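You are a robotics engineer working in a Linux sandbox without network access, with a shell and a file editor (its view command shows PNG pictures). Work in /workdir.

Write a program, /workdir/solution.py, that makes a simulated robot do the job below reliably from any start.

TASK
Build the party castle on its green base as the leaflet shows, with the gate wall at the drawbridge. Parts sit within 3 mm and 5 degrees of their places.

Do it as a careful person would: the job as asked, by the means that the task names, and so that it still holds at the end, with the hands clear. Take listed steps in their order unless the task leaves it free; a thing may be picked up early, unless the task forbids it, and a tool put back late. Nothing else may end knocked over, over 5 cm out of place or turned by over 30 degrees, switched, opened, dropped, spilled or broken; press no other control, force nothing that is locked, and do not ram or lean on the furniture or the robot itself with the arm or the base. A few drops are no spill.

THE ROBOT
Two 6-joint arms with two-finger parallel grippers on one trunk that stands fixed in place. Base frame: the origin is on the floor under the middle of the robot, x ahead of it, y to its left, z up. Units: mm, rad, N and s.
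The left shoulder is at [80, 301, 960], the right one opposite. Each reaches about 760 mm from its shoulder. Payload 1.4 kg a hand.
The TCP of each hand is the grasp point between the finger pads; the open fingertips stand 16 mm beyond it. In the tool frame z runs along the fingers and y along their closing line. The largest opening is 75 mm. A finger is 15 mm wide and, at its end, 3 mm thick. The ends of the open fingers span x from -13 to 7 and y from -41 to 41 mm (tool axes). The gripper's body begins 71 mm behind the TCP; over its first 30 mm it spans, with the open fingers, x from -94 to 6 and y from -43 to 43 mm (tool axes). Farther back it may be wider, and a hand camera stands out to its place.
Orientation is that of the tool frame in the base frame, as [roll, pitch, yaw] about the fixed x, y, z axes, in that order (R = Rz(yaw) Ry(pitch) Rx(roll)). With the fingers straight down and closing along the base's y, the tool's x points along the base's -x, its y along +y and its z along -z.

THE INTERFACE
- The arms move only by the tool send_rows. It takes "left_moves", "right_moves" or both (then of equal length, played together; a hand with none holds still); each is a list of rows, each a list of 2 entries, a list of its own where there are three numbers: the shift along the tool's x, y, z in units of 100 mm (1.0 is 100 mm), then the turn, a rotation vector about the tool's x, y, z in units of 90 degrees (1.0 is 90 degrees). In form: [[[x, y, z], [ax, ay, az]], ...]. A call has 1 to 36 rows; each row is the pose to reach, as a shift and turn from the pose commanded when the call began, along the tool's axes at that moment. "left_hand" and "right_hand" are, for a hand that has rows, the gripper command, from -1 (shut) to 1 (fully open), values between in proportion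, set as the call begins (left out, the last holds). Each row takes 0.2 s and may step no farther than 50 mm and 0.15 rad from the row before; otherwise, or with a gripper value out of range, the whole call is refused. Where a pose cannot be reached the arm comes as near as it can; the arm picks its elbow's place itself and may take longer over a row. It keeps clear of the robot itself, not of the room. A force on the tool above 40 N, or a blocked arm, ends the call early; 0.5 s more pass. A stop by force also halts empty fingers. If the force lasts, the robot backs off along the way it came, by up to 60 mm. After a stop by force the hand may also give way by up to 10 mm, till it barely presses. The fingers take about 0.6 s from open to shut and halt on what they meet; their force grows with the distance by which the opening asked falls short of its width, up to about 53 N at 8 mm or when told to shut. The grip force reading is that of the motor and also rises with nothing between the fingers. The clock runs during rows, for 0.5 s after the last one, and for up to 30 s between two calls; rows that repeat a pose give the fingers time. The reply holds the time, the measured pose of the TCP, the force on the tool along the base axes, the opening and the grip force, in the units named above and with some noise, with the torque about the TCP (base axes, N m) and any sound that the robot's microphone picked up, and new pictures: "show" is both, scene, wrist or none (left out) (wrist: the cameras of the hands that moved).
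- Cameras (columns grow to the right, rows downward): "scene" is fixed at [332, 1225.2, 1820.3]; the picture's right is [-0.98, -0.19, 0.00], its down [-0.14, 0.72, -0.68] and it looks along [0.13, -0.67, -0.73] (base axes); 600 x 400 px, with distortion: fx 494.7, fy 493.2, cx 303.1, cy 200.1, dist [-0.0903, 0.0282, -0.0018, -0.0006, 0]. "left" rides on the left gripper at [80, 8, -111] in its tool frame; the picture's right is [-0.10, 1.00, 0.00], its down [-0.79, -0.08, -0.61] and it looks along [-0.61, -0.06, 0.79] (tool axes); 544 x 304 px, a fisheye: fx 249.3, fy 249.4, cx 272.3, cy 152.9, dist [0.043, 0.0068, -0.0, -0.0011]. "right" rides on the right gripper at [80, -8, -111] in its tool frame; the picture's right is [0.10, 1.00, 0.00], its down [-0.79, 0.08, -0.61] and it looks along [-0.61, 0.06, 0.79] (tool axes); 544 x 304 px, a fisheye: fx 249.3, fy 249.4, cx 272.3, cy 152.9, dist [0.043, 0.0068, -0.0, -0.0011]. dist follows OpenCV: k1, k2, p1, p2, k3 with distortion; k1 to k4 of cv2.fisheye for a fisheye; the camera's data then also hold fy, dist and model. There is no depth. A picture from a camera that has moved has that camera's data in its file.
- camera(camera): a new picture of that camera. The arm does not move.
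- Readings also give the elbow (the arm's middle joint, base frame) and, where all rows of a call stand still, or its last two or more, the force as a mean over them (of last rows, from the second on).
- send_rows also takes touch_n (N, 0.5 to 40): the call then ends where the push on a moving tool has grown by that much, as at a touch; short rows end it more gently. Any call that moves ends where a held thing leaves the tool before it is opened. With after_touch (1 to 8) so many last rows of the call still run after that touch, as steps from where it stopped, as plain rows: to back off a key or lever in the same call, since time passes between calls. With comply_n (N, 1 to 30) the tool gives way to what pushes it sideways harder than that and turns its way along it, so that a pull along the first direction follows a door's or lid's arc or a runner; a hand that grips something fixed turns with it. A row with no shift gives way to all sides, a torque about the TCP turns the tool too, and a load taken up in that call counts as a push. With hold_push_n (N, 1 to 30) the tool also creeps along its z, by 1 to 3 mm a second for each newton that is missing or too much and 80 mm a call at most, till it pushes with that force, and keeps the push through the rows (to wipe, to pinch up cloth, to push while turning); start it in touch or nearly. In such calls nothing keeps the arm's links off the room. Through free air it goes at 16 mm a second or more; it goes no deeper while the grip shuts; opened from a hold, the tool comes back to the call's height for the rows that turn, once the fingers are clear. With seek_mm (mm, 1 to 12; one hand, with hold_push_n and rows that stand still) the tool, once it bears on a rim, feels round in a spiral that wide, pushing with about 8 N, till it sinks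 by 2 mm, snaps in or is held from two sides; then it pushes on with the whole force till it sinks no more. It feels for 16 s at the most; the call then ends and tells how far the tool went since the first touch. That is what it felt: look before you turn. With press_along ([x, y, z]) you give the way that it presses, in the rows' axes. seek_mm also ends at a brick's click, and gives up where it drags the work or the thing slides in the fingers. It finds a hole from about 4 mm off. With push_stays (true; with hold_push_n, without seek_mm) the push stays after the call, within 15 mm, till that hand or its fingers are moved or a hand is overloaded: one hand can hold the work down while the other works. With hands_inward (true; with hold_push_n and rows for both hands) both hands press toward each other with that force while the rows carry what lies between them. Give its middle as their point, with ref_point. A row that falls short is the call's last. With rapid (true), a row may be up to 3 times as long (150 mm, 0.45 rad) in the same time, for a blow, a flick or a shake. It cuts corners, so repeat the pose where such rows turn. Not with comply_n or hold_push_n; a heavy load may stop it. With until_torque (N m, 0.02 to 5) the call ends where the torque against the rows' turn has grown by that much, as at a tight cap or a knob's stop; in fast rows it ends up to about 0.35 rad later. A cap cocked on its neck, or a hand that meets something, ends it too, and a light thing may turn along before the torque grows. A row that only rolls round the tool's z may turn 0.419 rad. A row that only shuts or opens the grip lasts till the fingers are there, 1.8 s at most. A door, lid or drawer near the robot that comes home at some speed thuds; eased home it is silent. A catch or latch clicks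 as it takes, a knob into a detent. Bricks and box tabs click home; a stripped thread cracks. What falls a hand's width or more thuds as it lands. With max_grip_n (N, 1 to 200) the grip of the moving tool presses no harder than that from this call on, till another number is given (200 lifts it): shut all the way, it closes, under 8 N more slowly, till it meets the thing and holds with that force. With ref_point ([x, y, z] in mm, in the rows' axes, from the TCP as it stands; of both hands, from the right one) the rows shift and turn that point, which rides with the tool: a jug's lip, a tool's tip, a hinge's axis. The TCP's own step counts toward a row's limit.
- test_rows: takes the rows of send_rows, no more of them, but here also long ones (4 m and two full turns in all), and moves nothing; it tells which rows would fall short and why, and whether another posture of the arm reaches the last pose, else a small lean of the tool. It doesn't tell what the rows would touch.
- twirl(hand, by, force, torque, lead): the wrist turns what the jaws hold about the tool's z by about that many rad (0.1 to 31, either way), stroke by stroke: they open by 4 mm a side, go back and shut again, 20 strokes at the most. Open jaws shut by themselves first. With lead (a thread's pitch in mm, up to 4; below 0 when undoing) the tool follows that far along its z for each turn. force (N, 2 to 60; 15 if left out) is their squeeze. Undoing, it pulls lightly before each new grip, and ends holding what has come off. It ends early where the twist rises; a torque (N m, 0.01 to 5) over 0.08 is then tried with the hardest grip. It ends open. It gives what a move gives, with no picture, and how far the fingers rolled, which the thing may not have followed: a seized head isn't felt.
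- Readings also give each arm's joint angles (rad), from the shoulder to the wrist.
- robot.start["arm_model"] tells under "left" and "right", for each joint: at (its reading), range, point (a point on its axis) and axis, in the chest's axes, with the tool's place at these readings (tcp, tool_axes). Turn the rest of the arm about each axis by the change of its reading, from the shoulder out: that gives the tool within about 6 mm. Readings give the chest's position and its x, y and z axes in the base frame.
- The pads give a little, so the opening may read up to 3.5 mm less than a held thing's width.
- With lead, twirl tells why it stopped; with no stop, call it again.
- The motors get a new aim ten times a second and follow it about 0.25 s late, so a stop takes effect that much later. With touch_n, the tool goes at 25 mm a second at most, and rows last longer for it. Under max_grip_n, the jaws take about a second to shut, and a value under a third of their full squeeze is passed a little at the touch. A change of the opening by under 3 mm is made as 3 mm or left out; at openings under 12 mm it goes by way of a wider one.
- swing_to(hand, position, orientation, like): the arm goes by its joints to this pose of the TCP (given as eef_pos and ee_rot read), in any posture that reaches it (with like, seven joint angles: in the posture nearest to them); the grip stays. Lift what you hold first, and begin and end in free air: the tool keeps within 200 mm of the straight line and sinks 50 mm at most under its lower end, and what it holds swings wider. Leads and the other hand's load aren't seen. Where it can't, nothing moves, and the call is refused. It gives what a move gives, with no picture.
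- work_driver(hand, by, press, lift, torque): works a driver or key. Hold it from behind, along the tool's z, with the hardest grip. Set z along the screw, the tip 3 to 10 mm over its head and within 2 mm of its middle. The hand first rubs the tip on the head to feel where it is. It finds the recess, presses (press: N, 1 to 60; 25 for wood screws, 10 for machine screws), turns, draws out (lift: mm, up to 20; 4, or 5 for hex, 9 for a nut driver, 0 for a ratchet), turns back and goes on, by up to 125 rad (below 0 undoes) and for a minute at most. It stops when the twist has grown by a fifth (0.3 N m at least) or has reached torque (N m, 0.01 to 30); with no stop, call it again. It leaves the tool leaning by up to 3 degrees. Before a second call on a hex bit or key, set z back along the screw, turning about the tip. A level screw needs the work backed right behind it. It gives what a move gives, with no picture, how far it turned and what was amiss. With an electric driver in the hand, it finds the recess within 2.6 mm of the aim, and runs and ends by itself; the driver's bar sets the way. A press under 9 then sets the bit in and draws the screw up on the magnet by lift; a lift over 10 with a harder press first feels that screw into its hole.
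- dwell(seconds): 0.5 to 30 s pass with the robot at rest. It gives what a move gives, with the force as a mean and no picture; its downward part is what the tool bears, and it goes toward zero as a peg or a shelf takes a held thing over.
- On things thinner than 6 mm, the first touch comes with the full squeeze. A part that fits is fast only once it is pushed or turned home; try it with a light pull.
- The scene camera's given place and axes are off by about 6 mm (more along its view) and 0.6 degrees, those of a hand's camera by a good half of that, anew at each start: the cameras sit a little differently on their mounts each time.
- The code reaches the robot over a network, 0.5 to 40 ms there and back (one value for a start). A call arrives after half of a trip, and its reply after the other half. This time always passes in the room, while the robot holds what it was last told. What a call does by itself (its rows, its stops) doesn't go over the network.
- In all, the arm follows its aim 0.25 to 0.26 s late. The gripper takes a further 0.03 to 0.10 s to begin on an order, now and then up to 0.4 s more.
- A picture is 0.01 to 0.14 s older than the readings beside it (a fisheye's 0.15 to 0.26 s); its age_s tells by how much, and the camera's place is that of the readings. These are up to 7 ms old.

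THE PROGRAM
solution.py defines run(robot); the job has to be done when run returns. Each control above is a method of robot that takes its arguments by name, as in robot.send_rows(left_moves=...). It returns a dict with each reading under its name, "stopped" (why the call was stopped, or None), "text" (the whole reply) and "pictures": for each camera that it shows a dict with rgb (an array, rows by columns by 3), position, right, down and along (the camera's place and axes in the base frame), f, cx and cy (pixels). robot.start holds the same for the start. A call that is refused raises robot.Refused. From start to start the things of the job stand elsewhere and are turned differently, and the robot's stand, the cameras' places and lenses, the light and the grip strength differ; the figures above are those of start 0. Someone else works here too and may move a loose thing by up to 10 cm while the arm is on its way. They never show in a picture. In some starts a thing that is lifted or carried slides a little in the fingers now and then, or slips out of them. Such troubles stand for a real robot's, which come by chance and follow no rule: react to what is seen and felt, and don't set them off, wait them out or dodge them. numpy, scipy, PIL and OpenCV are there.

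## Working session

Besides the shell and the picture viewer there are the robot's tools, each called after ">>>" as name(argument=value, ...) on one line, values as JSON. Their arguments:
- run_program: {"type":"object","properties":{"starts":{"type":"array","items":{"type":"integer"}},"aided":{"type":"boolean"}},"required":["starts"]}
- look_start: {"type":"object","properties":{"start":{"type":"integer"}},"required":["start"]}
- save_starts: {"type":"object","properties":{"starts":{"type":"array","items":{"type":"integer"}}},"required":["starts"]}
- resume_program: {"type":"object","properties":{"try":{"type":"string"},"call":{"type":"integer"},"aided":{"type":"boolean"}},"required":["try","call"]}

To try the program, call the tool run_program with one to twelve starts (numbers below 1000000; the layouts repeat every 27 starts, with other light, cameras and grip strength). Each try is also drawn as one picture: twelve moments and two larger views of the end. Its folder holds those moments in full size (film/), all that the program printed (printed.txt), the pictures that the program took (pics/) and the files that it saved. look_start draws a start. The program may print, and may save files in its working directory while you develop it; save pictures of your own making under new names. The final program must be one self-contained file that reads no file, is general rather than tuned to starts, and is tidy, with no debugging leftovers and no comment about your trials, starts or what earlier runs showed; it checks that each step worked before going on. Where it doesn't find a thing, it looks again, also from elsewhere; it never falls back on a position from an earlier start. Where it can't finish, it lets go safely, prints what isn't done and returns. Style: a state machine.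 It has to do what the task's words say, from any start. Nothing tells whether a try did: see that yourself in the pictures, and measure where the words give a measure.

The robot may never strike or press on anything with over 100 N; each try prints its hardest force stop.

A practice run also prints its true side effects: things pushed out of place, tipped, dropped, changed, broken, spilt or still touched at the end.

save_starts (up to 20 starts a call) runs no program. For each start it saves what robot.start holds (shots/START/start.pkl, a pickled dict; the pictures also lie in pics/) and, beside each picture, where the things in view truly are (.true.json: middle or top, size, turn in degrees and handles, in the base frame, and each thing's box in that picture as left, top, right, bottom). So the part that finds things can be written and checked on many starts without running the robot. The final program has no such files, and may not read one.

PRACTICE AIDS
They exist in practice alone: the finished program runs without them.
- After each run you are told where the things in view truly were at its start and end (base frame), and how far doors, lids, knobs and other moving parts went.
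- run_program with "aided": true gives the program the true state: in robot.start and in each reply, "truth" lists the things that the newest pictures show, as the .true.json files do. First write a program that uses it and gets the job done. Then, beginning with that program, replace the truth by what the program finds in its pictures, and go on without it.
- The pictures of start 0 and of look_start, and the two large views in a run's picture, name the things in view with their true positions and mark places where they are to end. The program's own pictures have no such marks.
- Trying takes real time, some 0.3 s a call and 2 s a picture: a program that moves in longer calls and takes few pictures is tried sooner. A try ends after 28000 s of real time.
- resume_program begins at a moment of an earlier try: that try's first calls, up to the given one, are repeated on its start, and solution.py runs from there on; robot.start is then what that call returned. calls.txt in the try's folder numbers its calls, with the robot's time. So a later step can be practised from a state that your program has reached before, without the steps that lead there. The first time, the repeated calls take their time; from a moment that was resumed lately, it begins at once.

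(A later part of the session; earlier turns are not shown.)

View /workdir/viz/a.png

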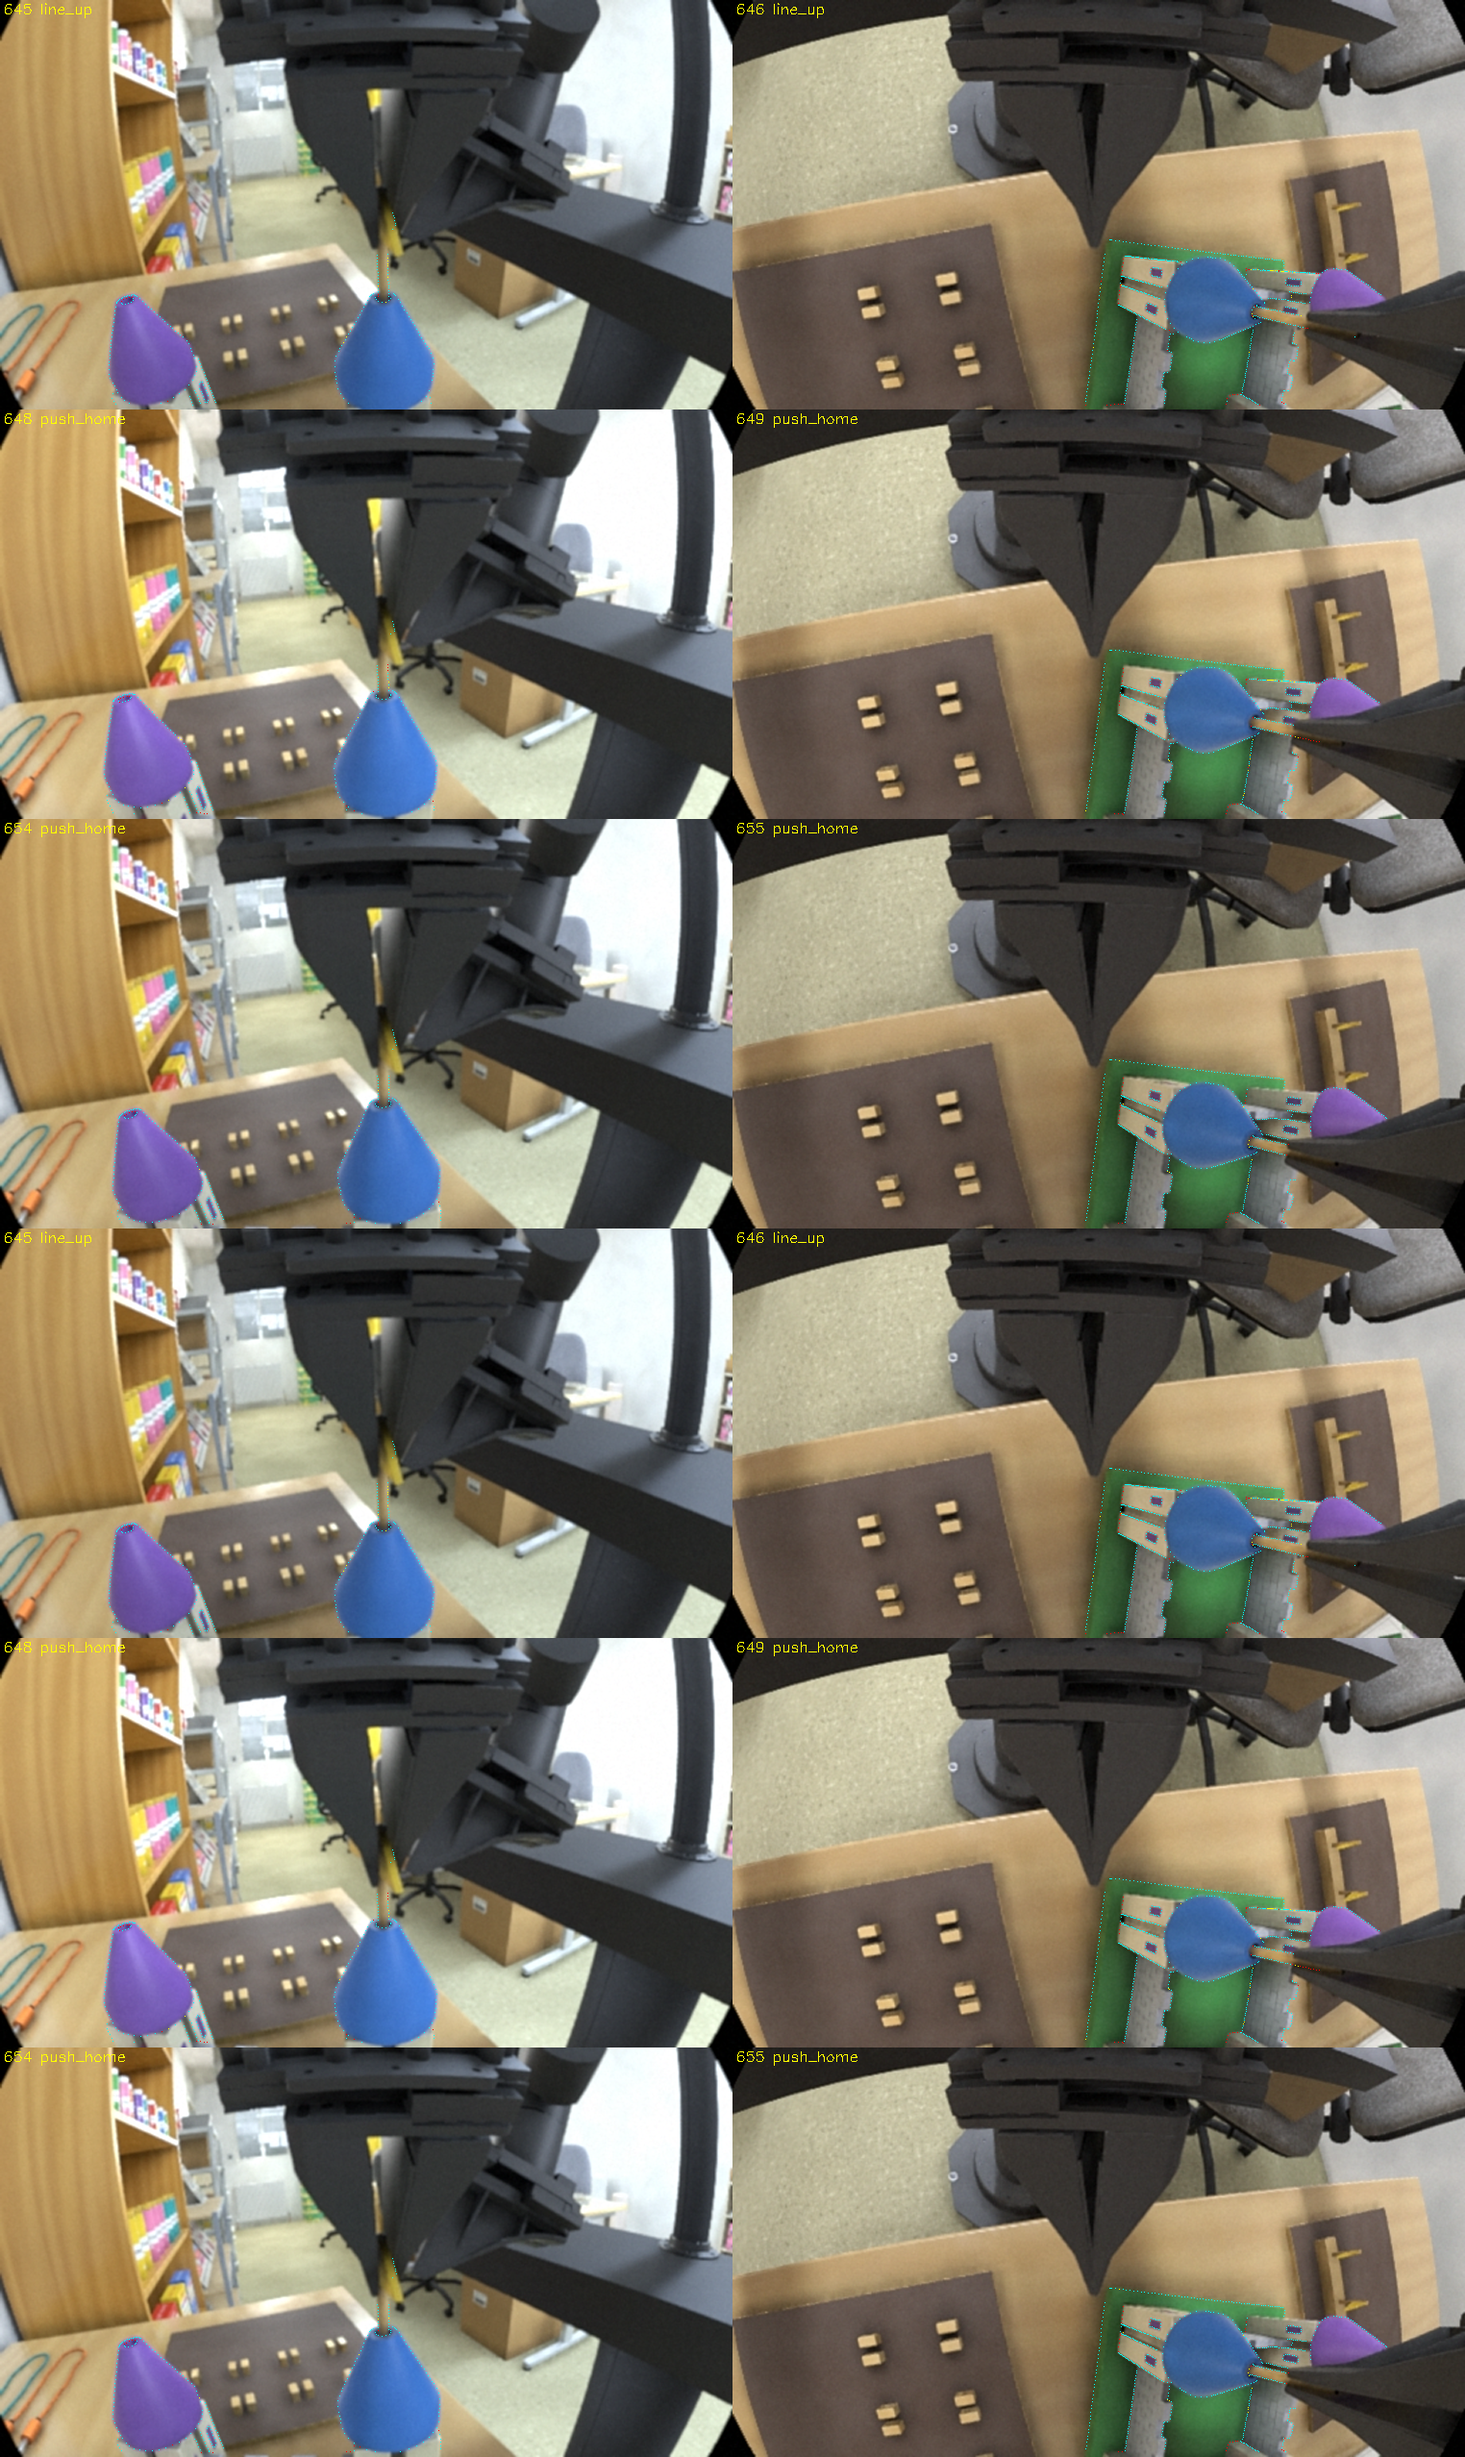

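```bash
cd /workdir && ls src dev | head -150 | tr '\n' ' ' && wc -l src/* && cat dev/options.txt
```

```text
dev: base_lib.py build.sh c1.py cal.pkl crop.py ed.py env.py f1.py f2.py f3.py f4.py fake.py flagset.py g1.py k1.py k2.py keep.py kin.py l1.py l2.py lab.py lb.sh lg.sh lib.py m.py m_cal.py m_probe.py m_run.py m_survey.py options.txt ov.py ov2.py p1.py p2.py p3.py p4.py p5.py p6.py p7.py peek.py plot.py rec.py replay.py res.pkl roofset.py show.py sim.py sm.sh t1.py t2.py t20.py t21.py t22.py t23.py t24.py t25.py t26.py t27.py t28.py t29.py t3.py t30.py t31.py t32.py t33.py t34.py t35.py t36.py t37.py t38.py t39.py t4.py t40.py t41.py t42.py t43.py t44.py t45.py t46.py t47.py t48.py t49.py t5.py t50.py t51.py t52.py t53.py t54.py t55.py t56.py t57.py t58.py t59.py t6.py t60.py t61.py t62.py t63.py t64.py t65.py t66.py t67.py t68.py t69.py t7.py t70.py t71.py t72.py t73.py t74.py t75.py t76.py t77.py t78.py t79.py t8.py t80.py t81.py t82.py t83.py t84.py t85.py t86.py t87.py t88.py t89.py t9.py t90.py t91.py t92.py t93.py t94.py t95.py t96.py tile.py trials.txt txt.py v1.py v2.py v3.py v4.py wb.npy x1.py x2.py x_keep.py x_nip.py xl.sh z1.py     103 src/a_geometry.py
   244 src/b_shapes.py
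   245 src/c_vision.py
   125 src/d_arm.py
    81 src/e_calibration.py
   163 src/f_space.py
   203 src/g_driver.py
   233 src/i_finding.py
   292 src/j_planning.py
   366 src/y_workshop.py
   534 src/z_builder.py
  2589 total
parts=99 troubles=8 views=1
```

```bash
cd /workdir && sed -n 1,420p src/z_builder.py
```

```text
# ---------------------------------------------------------------- the job, state by state

MOST_STEPS, MOST_TROUBLES = 500, 40
MOST_TWIST, MOST_TURNS = 2.4 * DEG, 9  # how far a pennant may point off its way, and how often it is turned back
MOST_POSTS = 3  # how many places the watching camera tries before it makes do with a poor view


class Builder(Workshop):
    """The state machine: each state does one step, checks it, and returns the next state.

    prepare > take_stock > choose > approach > grasp > carry > post_observer > line_up > push_home > check_place > choose ...
    A part that can't be put in as it can be taken goes by way of set_down. Doubt about the castle leads to inspect, and any
    trouble to recover. In the end each flag goes through check_flag, and through reach_flag > turn_flag till it points its way.
    """

    def __init__(self, robot):
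        super().__init__(robot)
        self.setbacks = (Trouble, robot.Refused, ValueError)  # the last comes of readings that make no sense
        self.troubles = 0
        self.failures = collections.Counter()  # how often each thing that was tried has gone wrong
        self.calibrated = False
        self.searching = True  # whether parts have to be looked for
        self.doubtful = False  # whether the castle has to be looked over
        self.clues = []  # where parts were last seen that are no longer there
        self.unchecked = []  # the slots whose flags have not yet been seen to point their way
        self.views, self.posts = [], []
        self.slot = self.part = self.take = self.rest = self.origin = self.change = self.excess = None

    @property
    def arm(self):
        return self.take.arm

    @property
    def twist(self):
        """How far the flag in hand points off the way that the leaflet shows."""
        return yaw_of(self.part.stance)

    def run(self, state):
        for _ in range(MOST_STEPS):
            try:
                state = state()
            except self.setbacks as trouble:
                print(f"{state.__name__}: {trouble}")
                self.troubles += 1
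                state = self.recover
            if state is None or self.troubles >= MOST_TROUBLES:
                break
        self.finish()

    # ---- getting to know the table

    def prepare(self):
        for arm in self.arms:
            arm.synchronise()
            arm.grip(FULL_OPENING, 1)
        for arm in self.arms:
            self.park(arm)
        pose = self.find_base()
        if pose is None:
            raise Trouble("the base is not to be seen")
        self.base = Thing("base", pose)
        self.views = self.calibrate()
        if not self.views:
            raise Trouble("the pictures of the base don't agree")
        self.calibrated = True
        return self.take_stock

    def take_stock(self):
        """Looks for the parts that are missing: near where they were last seen, then all over the table."""
        self.fences.append(LOW)
        rounds = [[spot + offset[:2] for spot in self.clues for offset in ring]
                  for ring in ([(0, 0), (40, 40)], circle(110, 0, 5))] * bool(self.clues)
        for spots in rounds + [SURVEY, np.add(SURVEY, (45, -50))]:
            self.views += self.survey(spots)
            self.recognise(self.views)
            if not self.missing():
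                break
        self.fence_in()
        self.views, self.clues, self.searching = [], [], False
        return self.choose

    def forget(self, things):
        """Notes that things are not where they were thought to be."""
        parts = [part for part in self.parts if part in things]
        self.parts = [part for part in self.parts if part not in parts]
        self.placed = {slot: part for slot, part in self.placed.items() if part not in parts}
        self.views, self.clues = [], self.clues + [part.centre[:2] for part in parts]
        self.searching |= bool(parts)
        self.doubtful |= self.base in things
        return self.choose

    def inspect(self):
        """Looks the castle over from several sides; what is not in its place has to be found and put in again."""
        for arm in self.arms:
            self.park(arm)
        views = [view for arm in self.free_arms() for view in self.base_views(arm, 4 // len(self.free_arms()))]
        absent = self.check_castle(views)
        if self.base in absent:
            pose = self.find_base()
            if pose is None:
                raise Trouble("the base is not to be seen")
            change = pose @ inverse(self.base.pose)
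            for thing in [self.base, *self.placed.values()]:
                thing.pose = change @ thing.pose
            return self.inspect
        self.forget(absent)
        self.doubtful, self.unchecked = False, list(FLAGS)
        return self.choose

    # ---- planning

    def open_slots(self):
        """The empty slots of the first step of the leaflet that has any."""
        return next(filter(None, ([slot for slot in step if slot not in self.placed] for step in STEPS)), [])

    def choose(self):
        """Picks the next slot, the part for it and the way to take that."""
        if self.doubtful:
            return self.inspect
        if self.take and self.arm.load:
            return self.carry if self.rest is None else self.set_down
        if self.searching:
            return self.take_stock
        slots = self.open_slots()
        if not slots:
            return self.check_flag if self.unchecked else None
        picks = {part: self.ways_to_take(part) for part in self.loose() if any(slot.kind == part.kind for slot in slots)}
        now, later = {}, {}
        for slot in slots:
            others = [Thing(other.kind, self.base.pose @ other.pose) for other in slots if other is not slot]
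            now[slot], later[slot] = (put_options(self.arms, self.obstacles() + more, slot.kind, slot_ways(self.base, slot))
                                      for more in ([], others))
        pairs = [(slot, part) for slot in slots for part in picks if part.kind == slot.kind and not self.blocked(slot, part)]
        for self.slot, self.part in ranked_jobs(*({(slot, part): rough_cost(picks[part], puts[slot]) for slot, part in pairs}
                                                  for puts in (now, later))):
            plan = (*cheapest(picks[self.part], now[self.slot]), None)
            if plan[0] > HANDLING[self.part.kind].regrasp + 4:
                plan = min(plan, self.staging(picks[self.part], now[self.slot]), key=lambda each: each[0])
            cost, self.take, self.rest = plan
            if np.isfinite(cost):
                return self.approach
        if self.failures[tuple(slots)] < 2:
            self.failures[tuple(slots)] += 1
            self.searching = True
            return self.forget(picks)
        return None

    def ways_to_take(self, part):
        options = pick_options(self.arms, self.obstacles(part), list(self.placed.values()), part, self.lift_for(part))
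        for key, take in options.details.items():
            options.costs[key] += 6 * self.failures[part, take.arm, id(take.grasp)]
        return options

    def lift_for(self, part):
        """How far a part has to rise to be free: more if it is stuck in the castle."""
        inside = (abs(apply(inverse(self.base.pose), part.centre)[:2]) < 100).all()
        return max(LIFT, BASE_TOP + TOWER_TOP + HOVER - part.pose[2, 3]) if inside and part.kind in ("wall", "gate") else LIFT

    def staging(self, pick, put):
        """The best plan by way of up to three set-downs: its cost, the first take and the first pose to set the part down in."""
        best, poses, stages, regrasp = (np.inf, None, None), [], [], pick.handling.regrasp
        if np.isfinite(pick.costs.min() + put.costs.min()):
            for more in filter(None, itertools.islice(self.free_rests(self.part), 20)):
                poses += more
                stages += [put_options(self.arms, self.obstacles(self.part), self.part.kind, [Way(pose, [LIFT], 0.0)]) for pose in more]
                costs = np.array([(stage.costs + pick.handling.costs).ravel() for stage in stages])
                hops = np.array([regrasp + (own + costs).min(1) for own in costs])
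                onward = np.array([cheapest(stage, put)[0] for stage in stages])
                for _ in range(2):
                    onward = np.minimum(onward, (hops + onward).min(1))
                firsts = [cheapest(pick, stage) for stage in stages]
                best = min(((first + regrasp + rest, take, pose) for (first, take), rest, pose in zip(firsts, onward, poses)),
                           key=lambda plan: plan[0])
                if best[0] < 2 * regrasp:
                    break
        return best

    # ---- taking a part

    def approach(self):
        """Looks at the part and its neighbours from above, before the hand goes down among them."""
        arm, part = self.arm, self.part
        part.pose = self.take.pose
        self.park(arm.other)
        near = arm.calibration.backward(backed_off(part.pose @ self.take.tool, BACK_OFF))
        self.views = self.look_from(arm, self.vantages(arm, np.add(circle(65, 0, 8), part.centre), (210, 330),
                                                       lambda postures, eyes: stride(postures, near) - eyes[:, 2], [LOW]))
        absent = self.gone(self.views[0]) if self.views else []
        if absent:
            return self.forget(absent)
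        arm.grip(self.take.opening, 3)
        return self.grasp

    def grasp(self):
        """Brings the fingers round the part, looking on the way, shuts them and lifts it."""
        arm, part, take = self.arm, self.part, self.take
        self.failures[part, arm, id(take.grasp)] += 1
        level = abs(part.pose[2, :3]).max() > 0.9999 and part.kind != "flag"
        belief = Belief(part, spread([5, 5, 2], [0.7 if level else 4] * 2 + [0.1 if "roof" in part.kind else 4]))
        planned = self.berth()
        if self.views:
            self.confirm(part, self.views, belief)
        self.move(arm, arm.calibration.backward(backed_off(part.pose @ take.tool, BACK_OFF)))
        for distance, pace in ((20, 16), (0, 9)):
            self.views.append(arm.look())
            if self.confirm(part, self.views, belief, (10, 5, 2.5, 1.5), 0.58 if self.failures[part.kind] < 3 else 0.3) is False:
                self.failures[part.kind] += 1
                self.back_off(arm)
                return self.forget([part])
            if self.berth() < min(planned - 4, 8):
                self.back_off(arm)
                return self.choose
            arm.line(backed_off(part.pose @ take.tool, distance), pace)
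        self.confirm(part, self.views + [arm.look()], belief, (6, 3, 1.5))
        if norm(difference(arm.tool, part.pose @ take.tool)[:3]) > 2.0:
            arm.trim(part.pose @ take.tool)
        self.views = []
        wedged = take.skew > RACK_PLAY and part.kind in ("wall", "gate")
        arm.grip(0, 7, max_grip_n=HANDLING[part.kind].force)
        if not wedged and not self.holding():
            arm.grip(0, 5)
            if not self.holding():
                raise Trouble(f"the fingers stop at {arm.opening:.1f} mm on the {part.kind}")
        arm.load, arm.release, self.origin = part, min(take.opening, take.grasp.width + 18), arm.tool
        arm.hold = arm.first_hold = squared(inverse(arm.tool) @ part.pose, take.grasp)
        lifted = shifted(self.origin, Z * take.lift)
        arm.line(lifted, 12)
        if wedged:  # the rack tips up with the wall at first, and lets go as that is drawn on
            arm.line(shifted(lifted, (15 + 2 * take.skew / DEG) * part.pose[:3, 2]), 8)
        arm.grip(0, 3)
        self.check_hold()
        self.failures[part, arm, id(take.grasp)] -= 1
        return self.choose

    def berth(self):
        """How far the hand will keep from the castle, as the part is now seen to lie."""
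        return berth(self.arm, list(self.placed.values()), (self.part.pose @ self.take.tool)[None], self.take.opening)[0]

    def holding(self):
        return -3.6 < self.arm.opening - self.take.grasp.width < 1.0

    def check_hold(self):
        """Makes sure that the part is in the fingers; a tower shows the hand's own camera how it sits there."""
        arm, part = self.arm, self.part
        if not self.holding():
            raise Trouble(f"the {part.kind} is not held as it should be")
        if part.kind == "tower":
            self.find_slide(arm, [arm.look()])
            arm.hold = inverse(arm.tool) @ part.pose

    # ---- putting it down to take it anew

    def set_down(self):
        """Puts the held part down as planned, or else on any free spot, or else back where it was taken."""
        arm, part = self.arm, self.part
        self.park(arm.other)
        planned = [] if self.rest is None else [[self.rest]]
        ways = (best_way(arm, self.obstacles(), [Way(pose, [LIFT], 0.0) for pose in poses])
                for poses in itertools.chain(planned, self.free_rests(part)) if poses)
        way = next(filter(None, ways), None)
        if way:
            self.move(arm, arm.calibration.backward(shifted(way.pose, Z * LIFT) @ inverse(arm.hold)))
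            self.check_hold()
            rest, tool = way.pose, way.pose @ inverse(arm.hold)
        else:
            self.failures[part, arm, id(self.take.grasp)] += 1
            rest, tool = self.origin @ arm.first_hold, self.origin
            self.move(arm, arm.calibration.backward(shifted(tool, Z * self.take.lift)))
        arm.line(shifted(tool, -Z * 5), 9)
        self.let_go()
        part.pose = rest
        if self.confirm(part, [arm.look()], Belief(part, spread(4, 3))) is False:
            return self.forget([part])
        self.straighten(part)
        return self.choose

    def let_go(self):
        arm = self.arm
        arm.load = None
        arm.grip(arm.release, 4)
        self.back_off(arm)

    # ---- putting it in its place

    def carry(self):
        """Brings the part over its slot, high enough to be clear even if it has slid down in the fingers."""
        arm, part = self.arm, self.part
        self.park(arm.other)
        slots = [slot for slot in self.open_slots() if slot.kind == part.kind and not self.blocked(slot, part)]
        for self.slot in sorted(slots, key=lambda slot, planned=self.slot: slot is not planned):
            way = best_way(arm, self.obstacles(), slot_ways(self.base, self.slot))
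            if way:
                self.change, self.posts = inverse(self.base.pose @ self.slot.pose) @ way.pose, []
                postures = arm.calibration.backward(np.array([shifted(self.entry(), Z * (HOVER + more)) for more in (20, 10, 0)])
                                                    @ inverse(arm.hold))
                free = (arm.calibration.leeway(postures) > 0.1) & (self.space(arm).clearance(np.nan_to_num(postures)) > SNUG)
                self.move(arm, postures[free.argmax() if free.any() else -1])
                return self.post_observer
        return self.set_down

    def post_observer(self):
        """Brings the other arm's camera to where it sees the part and its slot from the side."""
        arm, part, slot = self.arm, self.part, self.slot
        goal = self.seat(slot) @ self.change
        tools = np.array([shifted(goal, Z * rise) for rise in (0, slot.depth / 2, slot.depth + 2 * HOVER)]) @ inverse(arm.hold)
        postures = arm.calibration.backward(np.array([*tools, backed_off(tools[0], BACK_OFF)]))
        swept = [body for posture in postures[~np.isnan(postures).any(1)] for body in arm.bodies(posture, arm.release)]
        mouth, hand = self.entry()[:3, 3], arm.bodies()
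        facing = unit((arm.camera(arm.joints).pose[:3, 3] - mouth) * [1, 1, 0])
        marks = [self.placed[support] for support in slot.supports] or [self.base]

        def awkwardness(_, eyes):
            ways = unit(eyes - mouth)
            tried = sum(np.maximum(0, 300 - 600 * norm(ways - unit(post - mouth))) for post in self.posts)
            return norm(eyes - mouth) + 200 * abs(ways @ facing) + 300 * abs(ways[..., 2] - 0.55) + tried

        def clarity(posture):
            camera = arm.other.camera(posture)
            counts = [(norm(apply(body.pose, Sighting(camera, body, self.things() + hand + [part]).points) - mouth) < 95).sum()
                      for body in [part, *marks]]
            return 1 / np.mean(1 / (np.array(counts) + 1.0)) / (100 + awkwardness(posture, camera.pose[:3, 3])) ** 2

        arm.other.grip(0, 1, max_grip_n=10)
        found = self.vantages(arm.other, np.add(circle(50, 0, 8), mouth), (170, 400), awkwardness, swept + [Body(goal, part.shape)])
        self.look_from(arm.other, sorted(itertools.islice(found, 40), key=clarity, reverse=True))
        self.posts.append(arm.other.camera(arm.other.joints).pose[:3, 3])
        return self.line_up

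    def entry(self):
        """The held part's pose as it is about to enter its slot."""
        goal = self.seat(self.slot) @ self.change
        return goal @ frame(Z * (self.slot.depth - self.change[2, 3]) / self.change[2, 2])

    def measure(self, free=True):
        """Finds how the held part stands to the castle, with both cameras; tells whether the watching one shows it well.
        While the part is `free` of its slot, it is looked for wherever it may have slid to."""
        arm, part, mount = self.arm, self.part, self.arm.calibration.mount
        if not self.holding():
            raise Trouble(f"the {part.kind} has slipped out")
        views = [arm.look(), arm.other.look()]
        part.pose = arm.tool @ arm.hold
        absent = self.check_castle(views, part)
        self.doubtful |= bool(absent)
        if self.base in absent or any(self.placed[support] in absent for support in self.slot.supports):
            raise Trouble("the castle is not as it was")
        part.pose = expected = views[0].pose @ inverse(mount) @ arm.hold
        if free:
            self.find_slide(arm, views)
        hold = squared(mount @ inverse(views[0].pose) @ part.pose, self.take.grasp)
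        part.pose = views[0].pose @ inverse(mount) @ hold
        doubt = turned_weight(FLAG_HOLD_DOUBT, part.pose) if part.kind == "flag" else turned_weight(HOLD_DOUBT, arm.tool)
        belief = Belief(part, doubt, inverse(mount) @ hold, views[0])
        sightings = self.fit_castle(views, part, belief)
        count, share = agreement([sighting for sighting in sightings if sighting.view is views[1]], part)
        if shown(sightings, part):
            arm.hold = mount @ inverse(views[0].pose) @ part.pose
        else:
            askew, part.pose = shown(sightings, part, 0.5) is False, expected
            if askew and len(self.posts) > 1 and HANDLING[part.kind].sturdy:
                raise Trouble(f"the {part.kind} doesn't sit in the fingers as it should")
        return count >= 15 and share > 0.55 or len(self.posts) >= MOST_POSTS

    def line_up(self):
        """Corrects the hand till a dip of the shoulder would take the part into its slot, and makes that dip."""
        arm, part, handling = self.arm, self.part, HANDLING[self.part.kind]
        chosen, strains = None, []
        if not self.measure():
            return self.post_observer
        for attempt in range(22):
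            if chosen is None:
                joints = arm.calibration.backward(nudge(self.entry(), difference(arm.tool @ arm.hold, part.pose)) @ inverse(arm.hold))
                if not arm.calibration.leeway(joints) > -0.1:
                    break
                arm.shake_to(joints + SHOULDER * HOVER / arm.slopes()[2, 1])
                strains.append(arm.aim - arm.read)
            if not self.measure():
                return self.post_observer
            entry = self.entry()
            angle, pose = arm.dipped(entry[2, 3])
            miss = handling.weights * difference(pose, entry)
            if max(abs(miss[:3] @ entry[:3, :2]).max() + abs(miss[5]), *abs(miss[3:5])) < handling.play * (1 + attempt / 30):
                arm.dip(angle - 4 / arm.slopes()[2, 1])
                self.measure()
                miss = difference(part.pose, self.entry())
                if miss[2] < -1.8 and norm(miss[:2]) < 3.5 and norm(miss[3:5]) < 6 * DEG:
                    return self.push_home
                chosen = None
                continue
            chosen, step = finest_step(handling.weights[:, None] * arm.slopes(), miss, handling.play)
            if chosen is not None:
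                arm.shake(arm.read + step + np.nansum(strains, 0) / (0.5 + np.isfinite(strains).sum(0)), chosen)
                strains.append(np.where(chosen, arm.aim - arm.read, np.nan))
        raise Trouble(f"the {self.slot.name} doesn't go in")

    def push_home(self):
        """Lowers the part into its slot; once it is half way in, it may be left to slide the rest by its own weight."""
        arm, part, slot, short = self.arm, self.part, self.slot, self.change[2, 3]
        half = (slot.depth - short) / 2
        for beyond, near in ((3, half if short > 1 else 1.5), (3, 2.5), (6, half)):
            goal = self.seat(slot) @ self.change @ frame(-Z * beyond)
            arm.line(nudge(arm.tool, difference(goal @ inverse(arm.hold), part.pose @ inverse(arm.hold))), 10)
            self.measure(free=False)
            if part.pose[2, 3] < (self.seat(slot) @ self.change)[2, 3] + near:
                self.let_go()
                return self.check_place
        raise Trouble(f"the {slot.name} sticks")

    def check_place(self):
        """Looks at the part with the hand drawn back; it counts as placed only if it is seen to be home."""
        arm, part, slot = self.arm, self.part, self.slot
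        views = [arm.look(), arm.other.look()]
        seat = self.seat(slot)
        part.pose = nearest_like(seat @ standing(0, 0, 0, yaw_of(self.change)), part.kind, seat)
        part.stance = slot.pose
        self.doubtful |= bool(self.check_castle(views, part))
        if slot in FLAGS:
            self.find_twist(slot, part, views)
        sightings = [each for each in self.fit_castle(views, part, Belief(part, spread(2, 3))) if each.body is part]
```

```bash
cd /workdir && sed -n 420,540p src/z_builder.py
```

```text
        sightings = [each for each in self.fit_castle(views, part, Belief(part, spread(2, 3))) if each.body is part]
        if shown(sightings, part) is False:
            self.doubtful = True
            return self.forget([part])
        middle = Z * np.mean([*(point[2] for each in sightings for point in each.points[each.found]), part.shape.centre[2]])
        miss = apply(part.pose, middle) - apply(self.seat(slot), middle)
        if miss[2] > 2.3 or norm(miss[:2]) > 4 or lean_of(part.pose) > (12 if slot in FLAGS else 7) * DEG:
            raise Trouble(f"the {slot.name} is not home")
        self.placed[slot] = part
        self.doubtful |= not self.open_slots()
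        return self.choose

    # ---- turning a flag

    def check_flag(self):
        """Measures which way the next flag points, with the nearer arm's camera, and with the other's too if that is unclear."""
        self.slot, views = self.unchecked[0], []
        flag = self.part = self.placed[self.slot]
        for arm in sorted(self.arms, key=lambda arm: norm(flag.centre - hub(arm.sign))):
            views += self.flag_views(arm, flag)
            if self.look_at_flag(views) > 0.7 and len(views) > 1:
                break
        if abs(self.twist) > MOST_TWIST and self.failures[self.slot] < MOST_TURNS:
            return self.reach_flag
        self.unchecked.remove(self.slot)
        return self.choose

    def look_at_flag(self, views):
        """Finds how the flag stands; returns the share of its edges that the pictures show there."""
        self.doubtful |= bool(self.check_castle(views, self.part))
        if self.doubtful:
            raise Trouble("the castle is not as it was")
        return self.find_twist(self.slot, self.part, views)

    def reach_flag(self):
        """Brings the open fingers round the pennant of a flag that points the wrong way."""
        self.failures[self.slot] += 1
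        flag, self.excess = self.part, self.twist
        take = way_to_turn(self.arms, self.obstacles(flag), flag, self.excess)
        if take is None:
            raise Trouble(f"the {self.slot.name} is out of reach")
        self.take, arm, tool = take, take.arm, take.pose @ take.tool
        self.park(arm.other)
        arm.release = FULL_OPENING
        arm.grip(FULL_OPENING, 3)
        self.move(arm, arm.calibration.backward(backed_off(tool, BACK_OFF)))
        arm.line(nudge(tool, difference(arm.tool, self.watch_flag())), 10)
        return self.turn_flag

    def watch_flag(self):
        """Finds how the flag stands; returns the tool's pose as the castle shows it."""
        views = [self.arm.look()]
        self.look_at_flag(views)
        return views[0].pose @ inverse(self.arm.calibration.mount)

    def turn_flag(self):
        """Closes one finger against the pennant, a little farther each time, till that points the right way."""
        arm, flag, side, lag = self.arm, self.part, np.sign(self.excess), -2.0
        tool = self.watch_flag()
        aim = self.twist - self.excess  # how the right way looks from here
        for share in (0.6, 0.8, 0.9, 1, 1, 1, 1):
            goal = flag.pose @ turn(Z, share * (aim - self.twist))
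            width = touching(tool, goal, side) - lag
            if side * (self.twist - aim) < MOST_TWIST / 2 or abs(aim) > 12 * DEG or not width > 12:
                break
            for opening in (width + 5, width, FULL_OPENING):
                arm.grip(opening, 4, max_grip_n=3)
            flag.pose, flag.stance = goal, inverse(self.base.pose) @ goal
            tool = self.watch_flag()
            lag = touching(tool, flag.pose, side) - width
        self.let_go()
        return self.choose

    # ---- when things go wrong, and the end

    def recover(self):
        """Gets the hands clear, and goes on from what they hold."""
        if not self.calibrated:
            return self.prepare
        if self.take is None:
            return self.choose
        arm, part = self.arm, self.part
        if arm.load:
            arm.grip(0, 4)
            if not self.holding():
                self.let_go()
                self.doubtful = bool(self.placed)
                return self.forget([part])
            self.try_move(arm.other, arm.other.parked)
            self.rise(arm)
            self.failures[part] += 1
            if self.failures[part] % 3 == 0 and HANDLING[part.kind].sturdy:
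                self.failures[part, arm, id(self.take.grasp)] += 1
                return self.set_down
        elif part.distance(arm.tool[None, :3, 3])[0] < 25:
            arm.release = self.take.opening
            self.let_go()
        return self.choose

    def finish(self):
        """Puts down what is still held, takes the hands away and reports."""
        steps = [self.set_down] * bool(self.take and self.arm.load) + [functools.partial(self.park, arm) for arm in self.arms]
        for step in steps:
            try:
                step()
            except self.setbacks as trouble:
                print(f"finish: {trouble}")
        undone = [slot.name for step in STEPS for slot in step
                  if slot not in self.placed or abs(yaw_of(inverse(slot.pose) @ self.placed[slot].stance)) > 5 * DEG]
        print("Not done: " + ", ".join(undone) if undone else "The castle is built.")


def run(robot):
    builder = Builder(robot)
    builder.run(builder.prepare)
```

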